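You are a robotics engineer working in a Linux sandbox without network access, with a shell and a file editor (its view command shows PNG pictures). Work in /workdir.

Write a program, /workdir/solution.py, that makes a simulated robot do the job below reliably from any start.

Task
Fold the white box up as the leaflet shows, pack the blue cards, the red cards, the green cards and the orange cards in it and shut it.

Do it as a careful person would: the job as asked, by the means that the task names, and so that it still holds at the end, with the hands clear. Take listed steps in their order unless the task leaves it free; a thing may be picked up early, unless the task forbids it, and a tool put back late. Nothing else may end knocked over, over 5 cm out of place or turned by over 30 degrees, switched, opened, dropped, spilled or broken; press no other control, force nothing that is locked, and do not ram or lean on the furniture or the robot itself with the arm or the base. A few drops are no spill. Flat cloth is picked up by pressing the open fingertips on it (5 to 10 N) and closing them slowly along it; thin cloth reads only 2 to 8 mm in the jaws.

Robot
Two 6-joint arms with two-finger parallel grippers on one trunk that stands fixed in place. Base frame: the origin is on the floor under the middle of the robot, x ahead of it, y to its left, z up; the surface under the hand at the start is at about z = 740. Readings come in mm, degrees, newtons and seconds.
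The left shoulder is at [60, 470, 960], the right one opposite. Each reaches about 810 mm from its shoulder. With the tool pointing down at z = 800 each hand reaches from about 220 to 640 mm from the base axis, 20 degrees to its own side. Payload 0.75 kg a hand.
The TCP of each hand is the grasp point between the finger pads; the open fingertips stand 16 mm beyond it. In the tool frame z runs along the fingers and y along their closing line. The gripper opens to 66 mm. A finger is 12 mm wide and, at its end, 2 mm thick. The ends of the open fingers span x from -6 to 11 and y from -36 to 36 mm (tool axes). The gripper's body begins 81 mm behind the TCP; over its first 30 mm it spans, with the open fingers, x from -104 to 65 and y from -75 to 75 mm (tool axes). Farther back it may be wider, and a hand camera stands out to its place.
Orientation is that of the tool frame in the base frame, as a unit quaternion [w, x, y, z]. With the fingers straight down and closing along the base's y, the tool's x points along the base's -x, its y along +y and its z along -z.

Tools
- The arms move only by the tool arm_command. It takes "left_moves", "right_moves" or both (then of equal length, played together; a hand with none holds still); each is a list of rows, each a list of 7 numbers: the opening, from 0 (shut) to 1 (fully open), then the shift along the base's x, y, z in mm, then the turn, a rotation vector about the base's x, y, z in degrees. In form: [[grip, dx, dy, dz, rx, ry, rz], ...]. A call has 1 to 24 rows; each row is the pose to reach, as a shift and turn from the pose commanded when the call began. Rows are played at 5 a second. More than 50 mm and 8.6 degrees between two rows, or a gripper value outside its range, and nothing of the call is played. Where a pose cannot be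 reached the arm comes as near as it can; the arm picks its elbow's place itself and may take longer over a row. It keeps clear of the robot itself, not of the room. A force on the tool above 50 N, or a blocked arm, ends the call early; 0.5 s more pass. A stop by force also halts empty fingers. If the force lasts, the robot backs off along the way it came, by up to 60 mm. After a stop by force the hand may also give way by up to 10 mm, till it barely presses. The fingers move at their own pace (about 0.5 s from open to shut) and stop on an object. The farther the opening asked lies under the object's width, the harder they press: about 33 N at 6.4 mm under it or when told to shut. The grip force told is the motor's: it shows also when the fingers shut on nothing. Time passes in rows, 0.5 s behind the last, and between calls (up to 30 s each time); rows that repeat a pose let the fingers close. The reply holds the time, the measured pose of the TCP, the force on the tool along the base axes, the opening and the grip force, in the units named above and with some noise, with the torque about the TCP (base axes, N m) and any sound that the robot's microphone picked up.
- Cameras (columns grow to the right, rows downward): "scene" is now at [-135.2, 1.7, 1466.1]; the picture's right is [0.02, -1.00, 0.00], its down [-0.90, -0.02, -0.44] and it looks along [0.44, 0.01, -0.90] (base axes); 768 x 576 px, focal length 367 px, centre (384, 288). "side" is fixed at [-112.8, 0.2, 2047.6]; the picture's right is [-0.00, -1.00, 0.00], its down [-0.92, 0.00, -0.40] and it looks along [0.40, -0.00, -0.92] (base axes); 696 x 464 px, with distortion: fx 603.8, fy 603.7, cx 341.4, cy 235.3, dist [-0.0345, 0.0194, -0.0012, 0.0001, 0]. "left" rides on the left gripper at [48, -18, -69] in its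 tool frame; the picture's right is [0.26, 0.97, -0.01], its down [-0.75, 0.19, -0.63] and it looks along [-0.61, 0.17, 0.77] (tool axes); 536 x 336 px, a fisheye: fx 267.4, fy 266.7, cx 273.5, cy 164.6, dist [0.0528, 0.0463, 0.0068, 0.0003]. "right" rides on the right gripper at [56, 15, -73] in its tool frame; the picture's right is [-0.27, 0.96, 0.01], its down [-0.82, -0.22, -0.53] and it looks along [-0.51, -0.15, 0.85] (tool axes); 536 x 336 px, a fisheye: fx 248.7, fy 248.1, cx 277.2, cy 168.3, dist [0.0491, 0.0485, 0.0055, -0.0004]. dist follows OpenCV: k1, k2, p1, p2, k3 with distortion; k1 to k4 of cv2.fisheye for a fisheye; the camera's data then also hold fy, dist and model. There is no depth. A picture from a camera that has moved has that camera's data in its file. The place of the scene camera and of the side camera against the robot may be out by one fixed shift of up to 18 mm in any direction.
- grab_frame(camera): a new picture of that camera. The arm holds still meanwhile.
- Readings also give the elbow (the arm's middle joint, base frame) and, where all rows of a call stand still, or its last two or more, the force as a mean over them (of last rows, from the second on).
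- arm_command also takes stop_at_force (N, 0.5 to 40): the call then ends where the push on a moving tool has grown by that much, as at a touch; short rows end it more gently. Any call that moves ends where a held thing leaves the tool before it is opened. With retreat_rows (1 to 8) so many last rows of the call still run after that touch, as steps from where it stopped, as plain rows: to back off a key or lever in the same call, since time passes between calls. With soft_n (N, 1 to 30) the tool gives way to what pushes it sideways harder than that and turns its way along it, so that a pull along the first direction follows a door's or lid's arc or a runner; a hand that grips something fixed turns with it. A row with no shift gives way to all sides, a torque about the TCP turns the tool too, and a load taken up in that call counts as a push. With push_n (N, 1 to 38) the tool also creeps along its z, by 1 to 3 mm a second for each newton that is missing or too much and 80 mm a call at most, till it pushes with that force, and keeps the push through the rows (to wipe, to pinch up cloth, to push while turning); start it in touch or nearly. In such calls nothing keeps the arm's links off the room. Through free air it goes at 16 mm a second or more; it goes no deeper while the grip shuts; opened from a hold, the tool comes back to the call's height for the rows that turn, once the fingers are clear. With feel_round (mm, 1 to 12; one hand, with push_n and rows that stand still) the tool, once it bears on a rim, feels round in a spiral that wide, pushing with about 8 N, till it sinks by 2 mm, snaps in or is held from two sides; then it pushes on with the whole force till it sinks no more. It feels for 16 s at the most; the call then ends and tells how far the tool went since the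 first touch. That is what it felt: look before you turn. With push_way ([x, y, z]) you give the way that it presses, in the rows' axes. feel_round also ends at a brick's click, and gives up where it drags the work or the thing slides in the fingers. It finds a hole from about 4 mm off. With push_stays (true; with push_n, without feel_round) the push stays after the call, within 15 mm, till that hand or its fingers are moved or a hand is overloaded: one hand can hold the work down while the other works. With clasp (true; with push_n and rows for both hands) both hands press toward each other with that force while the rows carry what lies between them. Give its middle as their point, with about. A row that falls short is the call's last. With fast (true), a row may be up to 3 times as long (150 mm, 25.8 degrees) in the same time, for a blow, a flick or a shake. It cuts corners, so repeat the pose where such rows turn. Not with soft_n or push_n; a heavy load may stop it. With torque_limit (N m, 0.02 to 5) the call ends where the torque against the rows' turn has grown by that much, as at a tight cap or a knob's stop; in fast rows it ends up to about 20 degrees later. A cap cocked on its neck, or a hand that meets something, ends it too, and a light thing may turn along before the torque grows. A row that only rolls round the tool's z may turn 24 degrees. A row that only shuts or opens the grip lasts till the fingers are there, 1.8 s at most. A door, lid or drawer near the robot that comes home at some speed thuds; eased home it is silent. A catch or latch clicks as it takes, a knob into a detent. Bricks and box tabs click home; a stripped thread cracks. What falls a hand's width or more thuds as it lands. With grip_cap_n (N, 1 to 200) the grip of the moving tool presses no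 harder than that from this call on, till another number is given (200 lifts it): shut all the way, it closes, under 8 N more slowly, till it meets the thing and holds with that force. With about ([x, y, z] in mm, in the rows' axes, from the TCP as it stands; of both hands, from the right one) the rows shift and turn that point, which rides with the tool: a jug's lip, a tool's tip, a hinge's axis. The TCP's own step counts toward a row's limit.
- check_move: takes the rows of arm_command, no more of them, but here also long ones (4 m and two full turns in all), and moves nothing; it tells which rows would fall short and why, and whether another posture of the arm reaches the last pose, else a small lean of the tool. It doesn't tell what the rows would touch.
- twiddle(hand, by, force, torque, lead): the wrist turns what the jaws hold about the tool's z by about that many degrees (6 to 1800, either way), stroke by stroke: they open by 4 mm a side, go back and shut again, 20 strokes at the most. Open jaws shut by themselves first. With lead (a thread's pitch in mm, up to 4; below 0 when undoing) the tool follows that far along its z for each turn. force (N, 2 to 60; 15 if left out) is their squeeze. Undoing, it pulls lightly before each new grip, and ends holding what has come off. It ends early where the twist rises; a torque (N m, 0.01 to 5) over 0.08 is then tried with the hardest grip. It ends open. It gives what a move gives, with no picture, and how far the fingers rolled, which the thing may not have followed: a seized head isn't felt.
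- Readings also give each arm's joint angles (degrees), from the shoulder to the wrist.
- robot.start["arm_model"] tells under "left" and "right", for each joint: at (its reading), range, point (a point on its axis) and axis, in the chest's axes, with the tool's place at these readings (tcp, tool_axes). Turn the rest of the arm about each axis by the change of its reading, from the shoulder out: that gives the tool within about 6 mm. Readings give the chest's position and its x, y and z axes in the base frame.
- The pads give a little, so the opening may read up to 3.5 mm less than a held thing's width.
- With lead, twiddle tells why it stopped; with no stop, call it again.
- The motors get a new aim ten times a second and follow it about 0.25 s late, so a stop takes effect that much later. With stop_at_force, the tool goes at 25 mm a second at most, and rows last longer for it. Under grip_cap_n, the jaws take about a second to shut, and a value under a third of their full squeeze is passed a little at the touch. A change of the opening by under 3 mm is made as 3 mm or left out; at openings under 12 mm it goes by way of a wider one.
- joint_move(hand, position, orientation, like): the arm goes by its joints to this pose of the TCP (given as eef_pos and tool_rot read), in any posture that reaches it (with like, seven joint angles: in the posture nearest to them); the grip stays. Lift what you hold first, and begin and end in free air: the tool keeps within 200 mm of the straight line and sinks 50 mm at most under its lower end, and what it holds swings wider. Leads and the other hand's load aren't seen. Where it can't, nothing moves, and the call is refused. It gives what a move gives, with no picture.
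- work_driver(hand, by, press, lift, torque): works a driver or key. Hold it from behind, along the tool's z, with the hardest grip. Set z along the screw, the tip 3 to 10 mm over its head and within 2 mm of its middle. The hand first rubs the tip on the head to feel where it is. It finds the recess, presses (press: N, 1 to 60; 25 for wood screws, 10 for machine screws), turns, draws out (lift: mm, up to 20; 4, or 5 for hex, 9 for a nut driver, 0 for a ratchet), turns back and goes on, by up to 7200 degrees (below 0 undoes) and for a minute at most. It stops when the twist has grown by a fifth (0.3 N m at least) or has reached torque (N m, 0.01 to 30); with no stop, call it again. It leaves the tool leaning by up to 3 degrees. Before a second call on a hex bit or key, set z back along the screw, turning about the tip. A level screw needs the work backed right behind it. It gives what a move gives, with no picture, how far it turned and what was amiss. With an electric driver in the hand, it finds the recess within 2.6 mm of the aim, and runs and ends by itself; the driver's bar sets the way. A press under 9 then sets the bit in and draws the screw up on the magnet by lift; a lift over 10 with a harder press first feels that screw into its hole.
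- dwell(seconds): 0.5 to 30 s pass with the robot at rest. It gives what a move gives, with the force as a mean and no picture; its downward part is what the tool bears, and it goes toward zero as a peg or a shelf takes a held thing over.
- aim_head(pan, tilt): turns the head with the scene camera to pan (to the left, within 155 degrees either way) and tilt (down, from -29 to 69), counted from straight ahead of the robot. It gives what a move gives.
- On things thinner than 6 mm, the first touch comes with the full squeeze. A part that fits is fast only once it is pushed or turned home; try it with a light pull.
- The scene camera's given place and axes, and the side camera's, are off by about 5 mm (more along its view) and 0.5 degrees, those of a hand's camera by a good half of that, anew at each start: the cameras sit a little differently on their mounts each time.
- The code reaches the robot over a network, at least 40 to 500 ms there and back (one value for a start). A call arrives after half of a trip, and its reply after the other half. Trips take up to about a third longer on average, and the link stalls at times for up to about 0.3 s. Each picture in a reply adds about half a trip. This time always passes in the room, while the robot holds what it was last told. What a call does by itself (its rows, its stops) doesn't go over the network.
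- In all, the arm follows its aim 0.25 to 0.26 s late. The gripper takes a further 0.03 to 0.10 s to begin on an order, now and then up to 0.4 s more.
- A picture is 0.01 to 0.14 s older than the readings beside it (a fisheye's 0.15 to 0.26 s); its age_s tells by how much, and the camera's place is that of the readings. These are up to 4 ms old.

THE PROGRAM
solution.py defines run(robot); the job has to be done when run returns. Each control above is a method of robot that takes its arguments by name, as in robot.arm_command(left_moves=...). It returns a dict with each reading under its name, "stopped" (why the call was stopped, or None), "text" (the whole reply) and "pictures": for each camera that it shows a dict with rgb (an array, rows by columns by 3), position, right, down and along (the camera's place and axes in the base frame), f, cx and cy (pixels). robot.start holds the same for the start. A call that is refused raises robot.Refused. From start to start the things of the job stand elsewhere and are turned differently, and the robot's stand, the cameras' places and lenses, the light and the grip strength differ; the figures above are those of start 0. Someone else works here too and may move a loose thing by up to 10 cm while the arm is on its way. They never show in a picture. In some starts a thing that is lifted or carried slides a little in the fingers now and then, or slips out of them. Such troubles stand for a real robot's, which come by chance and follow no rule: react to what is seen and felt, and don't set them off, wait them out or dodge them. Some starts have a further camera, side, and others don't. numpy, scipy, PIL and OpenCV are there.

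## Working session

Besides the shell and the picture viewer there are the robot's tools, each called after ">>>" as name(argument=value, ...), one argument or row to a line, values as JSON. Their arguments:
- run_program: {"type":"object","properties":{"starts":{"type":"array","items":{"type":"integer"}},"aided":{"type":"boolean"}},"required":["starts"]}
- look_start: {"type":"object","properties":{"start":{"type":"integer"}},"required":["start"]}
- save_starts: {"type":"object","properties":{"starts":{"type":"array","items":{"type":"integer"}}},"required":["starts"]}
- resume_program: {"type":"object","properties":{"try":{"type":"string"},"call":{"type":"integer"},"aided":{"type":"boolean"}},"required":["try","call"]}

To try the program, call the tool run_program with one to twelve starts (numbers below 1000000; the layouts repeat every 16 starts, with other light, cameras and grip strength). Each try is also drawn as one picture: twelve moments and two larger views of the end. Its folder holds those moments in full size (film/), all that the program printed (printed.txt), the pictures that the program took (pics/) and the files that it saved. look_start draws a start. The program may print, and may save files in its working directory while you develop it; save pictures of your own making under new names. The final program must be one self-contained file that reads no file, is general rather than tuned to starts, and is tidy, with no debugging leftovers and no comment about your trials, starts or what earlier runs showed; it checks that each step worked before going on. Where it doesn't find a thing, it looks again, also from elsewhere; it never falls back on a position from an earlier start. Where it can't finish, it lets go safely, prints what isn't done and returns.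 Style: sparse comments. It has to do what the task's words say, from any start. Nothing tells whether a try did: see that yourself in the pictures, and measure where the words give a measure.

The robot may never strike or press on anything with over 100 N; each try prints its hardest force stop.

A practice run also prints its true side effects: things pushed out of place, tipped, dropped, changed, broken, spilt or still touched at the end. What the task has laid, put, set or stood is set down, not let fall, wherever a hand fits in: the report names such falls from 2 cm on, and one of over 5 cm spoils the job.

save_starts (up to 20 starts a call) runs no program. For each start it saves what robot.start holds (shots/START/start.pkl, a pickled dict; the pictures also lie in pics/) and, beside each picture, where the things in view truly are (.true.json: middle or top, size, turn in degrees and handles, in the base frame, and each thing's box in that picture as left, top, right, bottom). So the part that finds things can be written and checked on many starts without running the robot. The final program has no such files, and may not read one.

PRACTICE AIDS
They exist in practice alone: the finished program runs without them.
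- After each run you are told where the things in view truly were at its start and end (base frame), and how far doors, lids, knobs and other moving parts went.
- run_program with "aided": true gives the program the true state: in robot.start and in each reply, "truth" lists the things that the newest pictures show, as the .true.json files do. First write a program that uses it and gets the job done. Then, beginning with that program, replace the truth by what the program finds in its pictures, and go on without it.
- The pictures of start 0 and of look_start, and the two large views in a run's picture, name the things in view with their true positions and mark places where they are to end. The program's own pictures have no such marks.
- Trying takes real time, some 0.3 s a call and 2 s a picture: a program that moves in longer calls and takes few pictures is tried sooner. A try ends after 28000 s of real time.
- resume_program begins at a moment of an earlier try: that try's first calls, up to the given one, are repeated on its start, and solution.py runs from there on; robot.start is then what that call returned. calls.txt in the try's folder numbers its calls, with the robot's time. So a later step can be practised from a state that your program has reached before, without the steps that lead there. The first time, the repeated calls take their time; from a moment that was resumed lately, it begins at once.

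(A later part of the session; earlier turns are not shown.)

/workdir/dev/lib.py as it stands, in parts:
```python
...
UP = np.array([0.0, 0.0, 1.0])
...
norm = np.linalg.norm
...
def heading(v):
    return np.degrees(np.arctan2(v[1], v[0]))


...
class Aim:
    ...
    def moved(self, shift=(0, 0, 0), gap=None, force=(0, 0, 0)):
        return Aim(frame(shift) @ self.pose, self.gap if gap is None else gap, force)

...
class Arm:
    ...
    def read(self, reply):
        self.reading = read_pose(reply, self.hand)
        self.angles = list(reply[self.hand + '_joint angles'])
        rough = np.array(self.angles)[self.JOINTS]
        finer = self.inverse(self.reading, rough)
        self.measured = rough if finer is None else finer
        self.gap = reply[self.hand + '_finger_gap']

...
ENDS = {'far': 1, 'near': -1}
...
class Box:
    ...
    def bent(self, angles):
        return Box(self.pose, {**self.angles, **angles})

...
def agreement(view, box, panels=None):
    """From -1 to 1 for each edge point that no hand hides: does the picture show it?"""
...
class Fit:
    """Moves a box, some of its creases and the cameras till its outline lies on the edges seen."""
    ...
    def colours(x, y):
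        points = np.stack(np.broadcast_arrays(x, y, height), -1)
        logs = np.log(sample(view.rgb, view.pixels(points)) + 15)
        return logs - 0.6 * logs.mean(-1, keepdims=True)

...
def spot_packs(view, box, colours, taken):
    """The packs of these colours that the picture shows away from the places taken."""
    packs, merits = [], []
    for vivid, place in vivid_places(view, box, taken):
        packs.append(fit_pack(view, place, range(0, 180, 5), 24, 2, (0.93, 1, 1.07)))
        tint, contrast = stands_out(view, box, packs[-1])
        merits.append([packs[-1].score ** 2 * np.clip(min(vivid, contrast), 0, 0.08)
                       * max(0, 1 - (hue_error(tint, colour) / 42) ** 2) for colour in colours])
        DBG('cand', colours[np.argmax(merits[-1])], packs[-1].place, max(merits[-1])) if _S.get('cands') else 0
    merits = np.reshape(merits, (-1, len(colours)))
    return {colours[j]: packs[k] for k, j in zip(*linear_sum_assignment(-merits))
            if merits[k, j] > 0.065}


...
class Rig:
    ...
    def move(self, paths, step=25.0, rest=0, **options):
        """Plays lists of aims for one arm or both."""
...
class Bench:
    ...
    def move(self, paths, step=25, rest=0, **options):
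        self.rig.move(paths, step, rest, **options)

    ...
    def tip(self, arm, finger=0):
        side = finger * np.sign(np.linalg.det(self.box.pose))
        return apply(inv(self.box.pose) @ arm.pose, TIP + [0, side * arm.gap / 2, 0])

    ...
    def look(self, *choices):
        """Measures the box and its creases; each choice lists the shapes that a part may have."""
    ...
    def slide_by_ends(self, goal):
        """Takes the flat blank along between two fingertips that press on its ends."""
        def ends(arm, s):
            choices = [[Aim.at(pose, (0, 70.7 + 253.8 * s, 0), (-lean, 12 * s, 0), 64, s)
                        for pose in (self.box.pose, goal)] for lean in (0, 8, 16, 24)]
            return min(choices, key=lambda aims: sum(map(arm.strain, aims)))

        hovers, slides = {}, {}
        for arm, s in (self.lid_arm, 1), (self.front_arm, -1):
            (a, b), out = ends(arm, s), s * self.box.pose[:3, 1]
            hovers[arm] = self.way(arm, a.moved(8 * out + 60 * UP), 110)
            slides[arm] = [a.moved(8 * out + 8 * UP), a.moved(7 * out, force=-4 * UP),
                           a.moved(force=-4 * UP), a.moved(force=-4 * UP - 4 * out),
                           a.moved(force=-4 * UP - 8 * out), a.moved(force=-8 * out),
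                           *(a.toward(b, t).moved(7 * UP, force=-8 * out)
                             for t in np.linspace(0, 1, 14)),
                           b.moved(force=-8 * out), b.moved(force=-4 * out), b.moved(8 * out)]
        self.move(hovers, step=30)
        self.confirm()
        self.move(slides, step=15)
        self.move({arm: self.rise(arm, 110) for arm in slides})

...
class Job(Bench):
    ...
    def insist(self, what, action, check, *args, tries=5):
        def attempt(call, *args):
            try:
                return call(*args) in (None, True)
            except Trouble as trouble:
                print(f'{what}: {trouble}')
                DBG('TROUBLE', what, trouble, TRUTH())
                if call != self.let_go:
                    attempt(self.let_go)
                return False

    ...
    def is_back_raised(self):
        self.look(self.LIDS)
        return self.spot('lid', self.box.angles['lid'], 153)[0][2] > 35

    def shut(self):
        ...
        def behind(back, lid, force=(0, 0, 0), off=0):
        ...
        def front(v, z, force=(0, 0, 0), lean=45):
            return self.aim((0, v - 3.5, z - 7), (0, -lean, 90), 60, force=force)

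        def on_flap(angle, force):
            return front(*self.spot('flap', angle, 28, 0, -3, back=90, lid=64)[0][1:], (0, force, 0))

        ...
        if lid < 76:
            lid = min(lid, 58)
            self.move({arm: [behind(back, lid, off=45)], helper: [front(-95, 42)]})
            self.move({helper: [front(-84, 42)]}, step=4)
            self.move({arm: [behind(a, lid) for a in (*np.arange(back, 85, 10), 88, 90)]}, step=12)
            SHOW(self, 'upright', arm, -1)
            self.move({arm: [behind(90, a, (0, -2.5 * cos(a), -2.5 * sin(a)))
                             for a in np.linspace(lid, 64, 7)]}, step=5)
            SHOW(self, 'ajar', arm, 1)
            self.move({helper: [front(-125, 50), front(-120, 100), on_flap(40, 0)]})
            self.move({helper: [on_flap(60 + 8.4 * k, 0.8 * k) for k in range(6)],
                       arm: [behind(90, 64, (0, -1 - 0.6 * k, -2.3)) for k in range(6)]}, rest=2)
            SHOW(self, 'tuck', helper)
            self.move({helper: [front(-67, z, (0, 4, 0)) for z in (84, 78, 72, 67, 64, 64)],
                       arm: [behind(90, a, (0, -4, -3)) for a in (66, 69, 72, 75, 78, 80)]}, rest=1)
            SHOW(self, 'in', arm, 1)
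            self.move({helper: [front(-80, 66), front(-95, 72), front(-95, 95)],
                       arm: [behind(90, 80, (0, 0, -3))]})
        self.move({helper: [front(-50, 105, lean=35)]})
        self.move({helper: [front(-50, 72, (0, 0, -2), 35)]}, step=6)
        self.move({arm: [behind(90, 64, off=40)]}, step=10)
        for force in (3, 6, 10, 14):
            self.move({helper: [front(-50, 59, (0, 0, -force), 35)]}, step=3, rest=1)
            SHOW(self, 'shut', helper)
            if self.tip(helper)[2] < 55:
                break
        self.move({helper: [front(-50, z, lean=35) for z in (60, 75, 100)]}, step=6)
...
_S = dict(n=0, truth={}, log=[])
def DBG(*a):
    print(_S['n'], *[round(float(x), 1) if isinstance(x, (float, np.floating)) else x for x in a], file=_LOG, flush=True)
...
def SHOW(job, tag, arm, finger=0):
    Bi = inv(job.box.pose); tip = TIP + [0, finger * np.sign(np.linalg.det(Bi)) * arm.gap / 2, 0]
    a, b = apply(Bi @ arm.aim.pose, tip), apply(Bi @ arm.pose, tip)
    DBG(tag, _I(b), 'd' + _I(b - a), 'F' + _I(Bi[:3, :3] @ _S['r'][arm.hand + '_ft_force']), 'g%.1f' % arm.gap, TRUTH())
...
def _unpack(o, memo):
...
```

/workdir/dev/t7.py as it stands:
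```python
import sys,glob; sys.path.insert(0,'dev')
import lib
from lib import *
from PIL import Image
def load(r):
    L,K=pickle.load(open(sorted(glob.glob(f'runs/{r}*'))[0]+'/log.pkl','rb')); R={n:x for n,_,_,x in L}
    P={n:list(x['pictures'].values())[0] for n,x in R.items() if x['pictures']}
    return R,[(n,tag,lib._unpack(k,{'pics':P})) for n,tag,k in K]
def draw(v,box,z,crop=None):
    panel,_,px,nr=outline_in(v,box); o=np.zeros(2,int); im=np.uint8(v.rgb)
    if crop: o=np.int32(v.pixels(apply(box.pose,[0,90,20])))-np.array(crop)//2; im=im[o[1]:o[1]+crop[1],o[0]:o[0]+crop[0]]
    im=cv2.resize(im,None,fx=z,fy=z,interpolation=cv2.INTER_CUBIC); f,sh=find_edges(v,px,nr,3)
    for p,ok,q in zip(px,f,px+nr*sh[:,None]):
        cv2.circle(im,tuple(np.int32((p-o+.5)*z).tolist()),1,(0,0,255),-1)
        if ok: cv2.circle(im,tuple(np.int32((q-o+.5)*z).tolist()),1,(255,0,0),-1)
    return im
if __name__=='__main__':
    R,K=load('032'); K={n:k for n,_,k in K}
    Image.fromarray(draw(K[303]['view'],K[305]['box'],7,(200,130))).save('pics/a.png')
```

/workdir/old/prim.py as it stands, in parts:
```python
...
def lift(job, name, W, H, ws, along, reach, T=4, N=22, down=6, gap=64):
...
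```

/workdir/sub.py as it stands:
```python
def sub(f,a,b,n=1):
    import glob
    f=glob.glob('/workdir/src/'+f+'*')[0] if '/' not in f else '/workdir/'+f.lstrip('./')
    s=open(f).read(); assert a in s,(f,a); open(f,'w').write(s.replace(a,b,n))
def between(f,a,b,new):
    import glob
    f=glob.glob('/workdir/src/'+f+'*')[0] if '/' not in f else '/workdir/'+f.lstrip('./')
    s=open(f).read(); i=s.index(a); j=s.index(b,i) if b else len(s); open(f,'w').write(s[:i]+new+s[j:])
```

```bash
cd /workdir && python3 - <<'E'
from sub import *
sub('d_','''            slides[arm] = [a.moved(8 * out + 8 * UP), a.moved(7 * out, force=-4 * UP),
                           a.moved(force=-4 * UP), a.moved(force=-4 * UP - 4 * out),
                           a.moved(force=-4 * UP - 8 * out), a.moved(force=-8 * out),
''','''            slides[arm] = [a.moved(7 * out + 8 * UP), a.moved(6 * out, force=-4 * UP),
                           a.moved(force=-4 * UP), a.moved(force=-4 * UP - 4 * out),
                           *(a.moved(force=-down * UP - 8 * out) for down in (4, 3, 2, 1)),
                           *(a.moved(height * UP, force=-8 * out) for height in range(7)),
''')
sub('b_y',"""        DBG('cand', colours[np.argmax(merits[-1])], packs[-1].place, max(merits[-1])) if _S.get('cands') else 0\n""","")
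E
grep -A60 'CKPT lifting' runs/053_start5/log.txt | cut -c1-200; for s in 10 3 8; do echo == $s;  grep -A60 'CKPT lifting' runs/053_start$s/log.txt | cut -c1-200; done
```

```text
495 == CKPT lifting t=920 | 
501 upright (4 80 106) d(4 4 1) F(-5 5 3) g64.0 | (406 -36 732 -1 0) back=81 Lbe=89 lid=13
502 ajar (4 85 40) d(4 1 3) F(-4 5 4) g64.2 | back=90 Lbe=91 lid=54
504 tuck (2 -71 86) d(2 -2 -1) F(-5 -9 1) g59.6 | flap=88
505 in (5 81 43) d(5 -3 11) F(-6 12 13) g64.0 | (407 -40 732 -1 0) lid=62 flap=105
510 shut (-3 -58 48) d(-3 -4 -7) F(-1 -2 3) g59.6 | (406 -37 732 -1 0) back=75 Lbe=89 lid=45 flap=66 Rbe=89
518 look [81, -39, 53] err -0.8 -0.1 y0.3 inner-37 back-26| lid=34
518 AGAIN shutting the lid
523 upright (3 55 96) d(3 2 -1) F(-4 6 2) g64.0 | back=83 lid=43
524 ajar (2 83 39) d(2 -1 1) F(-3 4 4) g64.2 | back=90 lid=62
526 tuck (1 -68 89) d(1 1 1) F(-3 -6 3) g59.6 | flap=99
527 in (2 83 34) d(2 0 2) F(-5 9 5) g64.0 | lid=78 flap=107
532 shut (-1 -55 52) d(-1 -1 -3) F(0 0 4) g59.6 | back=88 lid=94 flap=86
540 look [93, 93, 56] err -0.7 -0.8 y0.1 inner-37| 
540 == CKPT shutting t=1003 | 
541 DONE
== 10
551 == CKPT lifting t=1260 | 
557 upright (2 84 182) d(2 0 0) F(-5 6 1) g64.2 | (407 -33 741 -1 0) lid=11
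559 ajar (1 83 40) d(1 -1 2) F(-5 6 4) g64.4 | back=91 Lbe=92 lid=58
561 tuck (0 -67 89) d(0 2 1) F(-5 -7 3) g60.0 | lid=60 flap=107
562 in (0 82 35) d(0 -2 4) F(-6 10 5) g64.0 | lid=73 flap=118
567 shut (-1 -55 52) d(-1 -1 -3) F(0 -1 4) g60.2 | inner=95 lid=92 flap=88 top=85
575 look [84, 89, 85] err -3.7 -0.8 y0.2 inner-39| 
575 == CKPT shutting t=1317 | 
576 DONE
== 3
481 == CKPT lifting t=913 | 
487 upright (3 80 107) d(3 3 2) F(-4 6 2) g63.8 | back=78 Lbe=89 lid=23
488 ajar (0 83 40) d(0 -1 2) F(-5 6 4) g63.8 | back=90 Lbe=90 lid=58
490 tuck (1 -68 90) d(1 1 2) F(-4 -6 3) g60.0 | lid=60 flap=104
491 in (0 81 33) d(0 -2 2) F(-5 9 7) g63.6 | lid=76 flap=115
496 shut (-3 -55 53) d(-3 -1 -2) F(1 0 3) g60.0 | back=88 lid=93 flap=87 Rbe=90
504 look [90, 85, 68] err -2.7 0.9 y0.7 inner-39 nfe+8| 
504 == CKPT shutting t=956 | 
505 DONE
== 8
543 == CKPT lifting t=1029 | 
548 upright (1 94 180) d(1 1 -1) F(-6 5 0) g63.8 | (408 -27 750 -1 0) lid=11
550 ajar (0 83 37) d(0 0 0) F(-5 6 5) g64.1 | back=91 Lbe=91 lid=62
552 tuck (1 -69 88) d(1 0 1) F(-4 -7 4) g59.0 | flap=104
553 in (0 83 33) d(0 -1 2) F(-6 10 7) g63.6 | (410 -27 750 -1 0) lid=76 flap=116
558 shut (-1 -55 51) d(-1 -2 -3) F(1 0 3) g59.2 | back=88 Lbe=90 lid=94 flap=86 Rbe=90
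566 look [83, 77, 76] err -0.4 0.3 y0.2 top-11 inner-30 nfe+6| 
566 == CKPT shutting t=1076 | 
567 DONE
```

```bash
cd /workdir && cat tr; cat > /tmp/v.py <<'E'
import sys; sys.path.insert(0,'dev')
from t7 import *
for r,ns in (('053_start5',(502,504,505,524,526,527)),('053_start10',(559,561,562)),('053_start3',(488,490,491)),('053_start8',(550,552,553))):
    R,K=load(r); job=lib._unpack(pickle.load(open(f'runs/{r}/ck_lifting.pkl','rb'))[1],{'spy':None}); T={}
    for n in sorted(R):
        T.update({t['name'][10:]:t for t in R[n].get('truth',[])})
        if n not in ns: continue
        for a in job.rig.arms.values(): a.read(R[n])
        t=job.tip(job.lid_arm,-1); d=t[1:]-[81.5,50.6]
        print(r,n,t,'L est %.1f'%(np.degrees(np.arctan2(-d[0],d[1])+2.5/norm(d))),'true',T['back wall']['now']+T['lid']['now']-90,'flap',T['lid flap']['now'],job.tip(job.front_arm),[T[k]['now'] for k in('left lid wing','right lid wing','left side','right side')])
E
python3 /tmp/v.py
```

```text
#!/usr/bin/env python3
# ./tr RUN_start ckpt a b : both tips in that checkpoint's box frame for calls a..b
import sys; sys.path.insert(0,'/workdir/dev')
from t7 import *
d=sorted(glob.glob(f'runs/{sys.argv[1]}'))[0]
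L,K=pickle.load(open(d+'/log.pkl','rb'))
n,st=pickle.load(open(d+f'/ck_{sys.argv[2]}.pkl','rb')); job=lib._unpack(st,{'spy':None})
Bi=inv(job.box.pose)
for n,name,kw,r in L:
    if int(sys.argv[3])<=n<=int(sys.argv[4]) and name!='grab_frame':
        s=''
        for a in (job.front_arm,job.lid_arm):
            a.read(r); s+=' %s%s g%.0f F%s'%(a.hand[0].upper() if a.hand+'_moves' in kw else a.hand[0],lib._I(apply(Bi@a.pose,TIP)),a.gap,lib._I(Bi[:3,:3]@r[a.hand+'_ft_force']))
        lib._S['truth'].update({x['name']:x for x in r.get('truth',[])})
        print(n,s,lib.TRUTH())
053_start5 502 [ 4.3 34.7 80.6] L est 59.9 true 54.400000000000006 flap 61.1 [  5.7 -92.5  36.8] [90.8, 90.6, 88.8, 89.4]
053_start5 504 [ 4.4 33.7 80.7] L est 60.4 true 54.5 flap 88.5 [  1.5 -71.4  86.4] [90.8, 90.6, 88.8, 89.4]
053_start5 505 [ 5.2 25.9 75.3] L est 68.4 true 62.5 flap 105.0 [  2.  -70.8  60.2] [90.8, 90.6, 88.8, 89.4]
053_start5 524 [ 2.8 25.3 78.9] L est 65.6 true 61.400000000000006 flap 65.2 [  0.4 -95.2  38.6] [90.8, 90.6, 89.0, 89.4]
053_start5 526 [ 2.4 24.8 78.6] L est 66.0 true 62.0 flap 99.0 [  0.8 -75.5  89.1] [90.8, 90.6, 89.0, 89.4]
053_start5 527 [ 2.3 20.1 65.9] L est 78.3 true 76.4 flap 106.8 [ -0.2 -77.   61.5] [90.8, 90.6, 89.0, 89.4]
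053_start10 559 [ 0.9 32.4 80.2] L est 61.4 true 58.5 flap 62.2 [  2.7 -90.1  36.5] [92.0, 88.7, 88.8, 88.9]
053_start10 561 [ 0.6 31.5 78.5] L est 63.3 true 60.69999999999999 flap 107.4 [  0.3 -66.8  89.2] [92.0, 88.7, 88.8, 88.9]
053_start10 562 [ 0.4 26.2 67.3] L est 75.6 true 74.0 flap 118.2 [ -1.2 -68.1  60.1] [92.0, 88.7, 88.8, 88.9]
053_start3 488 [ 0.1 33.1 79.8] L est 61.4 true 59.0 flap 60.4 [ -0.1 -88.9  39.1] [89.9, 90.5, 88.7, 88.9]
053_start3 490 [-0.2 32.2 78.5] L est 63.0 true 60.599999999999994 flap 103.6 [  1.4 -68.1  89.9] [89.9, 90.5, 88.7, 88.9]
053_start3 491 [-0.3 26.2 65.3] L est 77.6 true 76.0 flap 115.1 [ -0.6 -69.6  60.3] [89.9, 90.5, 88.7, 88.9]
053_start8 550 [ 0.  33.1 77. ] L est 64.0 true 62.69999999999999 flap 62.5 [  2.2 -89.5  36.8] [91.3, 86.7, 89.6, 89.5]
053_start8 552 [ 0.2 32.3 76.2] L est 65.1 true 63.900000000000006 flap 104.2 [  1.1 -69.4  88.4] [91.3, 86.7, 89.6, 89.5]
053_start8 553 [ 0.1 27.6 64.9] L est 77.7 true 76.80000000000001 flap 116.5 [ -1.5 -70.4  59.1] [91.3, 86.7, 89.6, 89.5]
```

```bash
cd /workdir && python3 - <<'E'
from sub import *
between('e_',"            SHOW(self, 'ajar', arm, 1)","        self.move({helper: [front(-50, 105",'''            for down in (2.3, 3.3, 4.3, 5.5, 7, 8.5):
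                self.move({arm: [behind(90, 64, (0, -1.1, -down))]})
                _, v, z = self.tip(arm, -1)
                SHOW(self, 'ajar %.0f' % heading((z - 50.6, 81.5 - v)), arm, 1)
                if heading((z - 50.6, 81.5 - v)) > 62:
                    break
            self.move({helper: [front(-125, 50), front(-120, 100), on_flap(40, 0)]})
            self.move({helper: [on_flap(60 + 8.4 * k, 0.8 * k) for k in range(6)],
                       arm: [behind(90, 64, (0, -1 - 0.6 * k, -down)) for k in range(6)]}, rest=2)
            SHOW(self, 'tuck', helper)
            self.move({helper: [front(-67, z, (0, 4, 0)) for z in (84, 78, 72, 67, 64, 64)],
                       arm: [behind(90, a, (0, -4, -down - 0.7)) for a in (66, 69, 72, 75, 78, 80)]},
                      rest=1)
            SHOW(self, 'in', arm, 1)
            self.move({helper: [front(-80, 66), front(-95, 72), front(-95, 95)],
                       arm: [behind(90, 80, (0, 0, -down - 0.7))]})
''')
sub('e_','''        self.look(self.LIDS)
        return self.box.angles['back'] + self.box.angles['lid'] > 175
''','''        wings = [f'{end} wing' for end in ENDS]
        self.look(self.LIDS, *([{wing: a} for a in (90, 45, 30, 15, 0)] for wing in wings))
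        angles = self.box.angles
        return angles['back'] + angles['lid'] > 175 and min(map(angles.get, wings)) > 60
''')
sub('e_','except Trouble as trouble:\n                print','except (Trouble, self.rig.robot.Refused, ValueError, cv2.error) as trouble:\n                print')
E
python3 -c "
import numpy as np; print(np.linalg.LinAlgError.__mro__)"; ./build all && ./dry | tail -22 && ./smoke 300
cat > /tmp/v.py <<'E'
import sys; sys.path.insert(0,'dev')
from t7 import *
for r in ('053_start5','053_start10','053_start3','053_start8','044_start4'):
    R,K=load(r)
    for n,t,k in [x for x in K if x[1]=='look'][-1-(r=='053_start5'):]:
        V=k['views']; b=Fit(V,k['box'],(3,3,.01,.01,.01,1),reaches=(5,3,2)).box; sc=lambda box:sum((agreement(v,box)+.4).sum() for v in V)
        b=max(map(b.bent,Job.LIDS),key=sc); b=Fit(V,b,(3,3,.01,.01,.01,1),dict(back=4,lid=4,flap=4),(5,3,2)).box
        print(r,n,[[int(sc(b.bent({w:a}))-sc(b)) for a in (90,45,30,15,0)] for w in ('far wing','near wing')],[int(sc(b.bent(s))-sc(b)) for s in Job.LIDS[-5:]],b.angles['back']+b.angles['lid'])
E
python3 /tmp/v.py
```

```text
(<class 'numpy.linalg.LinAlgError'>, <class 'ValueError'>, <class 'Exception'>, <class 'BaseException'>, <class 'object'>)
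38 ['l', 'r'] nearside fold_flap:16>pry:12 {'hands': 14}
39 ['r'] nearside fold_flap:16>pry:19 {'hands': 9}
40 ['r'] nearside fold_flap:16>pry:19 {'hands': 12}
41 ['r'] nearside fold_flap:16>pry:19 {'hands': 15}
160 ['l', 'r'] locking lock_front:6>flatten:9>work_against:8 {'hands': 17}
161 ['r'] locking lock_front:6>flatten:14 {'hands': 17}
226 ['r'] nearwing fold_flap:14>hold:5 {'lim': 7}
228 ['l', 'r'] nearwing fold_flap:16>pry:12 {'lim': 7, 'hands': 17}
229 ['l'] nearwing fold_flap:16>pry:19 {'hands': 13}
230 ['l'] nearwing fold_flap:16>pry:19 {'hands': 12}
231 ['l'] nearwing fold_flap:16>pry:19 {'hands': 12}
232 ['l', 'r'] nearwing fold_flap:16>pry:30 {'lim': 7}
236 ['r'] nearwing fold_flap:24>withdraw:3 {'lim': 7}
DONE
dry ok: 339 moves, 886 s
packing the red cards: refused: a place is out of reach of the left arm
packing the orange cards: the orange cards are out of reach
DONE
 -2) g66.0 | 
578 shut (-75 -305 223) d(-75 -251 168) F(-1 0 -2) g66.0 | 
579 shut (-75 -305 223) d(-75 -251 168) F(-1 0 -2) g66.0 | 
580 shut (-75 -305 223) d(-75 -251 168) F(-1 0 -2) g66.0 | 
588 look [77, -45, -57] err 0.7 0.2 y0.1 fs+83 ns+62 flap+48 nbe+68| 
588 AGAIN shutting the lid
589 DONE

053_start5 518 [[-1, -69, -60, -33, -30], [4, -16, -3, -14, -62]] [-504, -482, -482, -417, -348] 83.28704355209737
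053_start5 540 [[0, -11, -84, -112, -147], [0, -15, -15, -17, -23]] [-524, -425, -371, -164, 0] 181.04844880964123
053_start10 575 [[-1, -96, -173, -225, -230], [0, -63, -88, -103, -101]] [-570, -434, -428, -197, -18] 177.94944780602293
053_start3 504 [[0, -93, -172, -212, -222], [1, -72, -107, -130, -130]] [-475, -387, -354, -121, 95] 177.6920053663102
053_start8 566 [[0, -107, -188, -212, -217], [0, -90, -102, -136, -144]] [-497, -413, -348, -136, 106] 177.59294822933276
044_start4 470 [[0, -19, -68, -106, -139], [0, -19, -33, -37, -38]] [-374, -284, -244, -65, -3] 181.1388037972776
```

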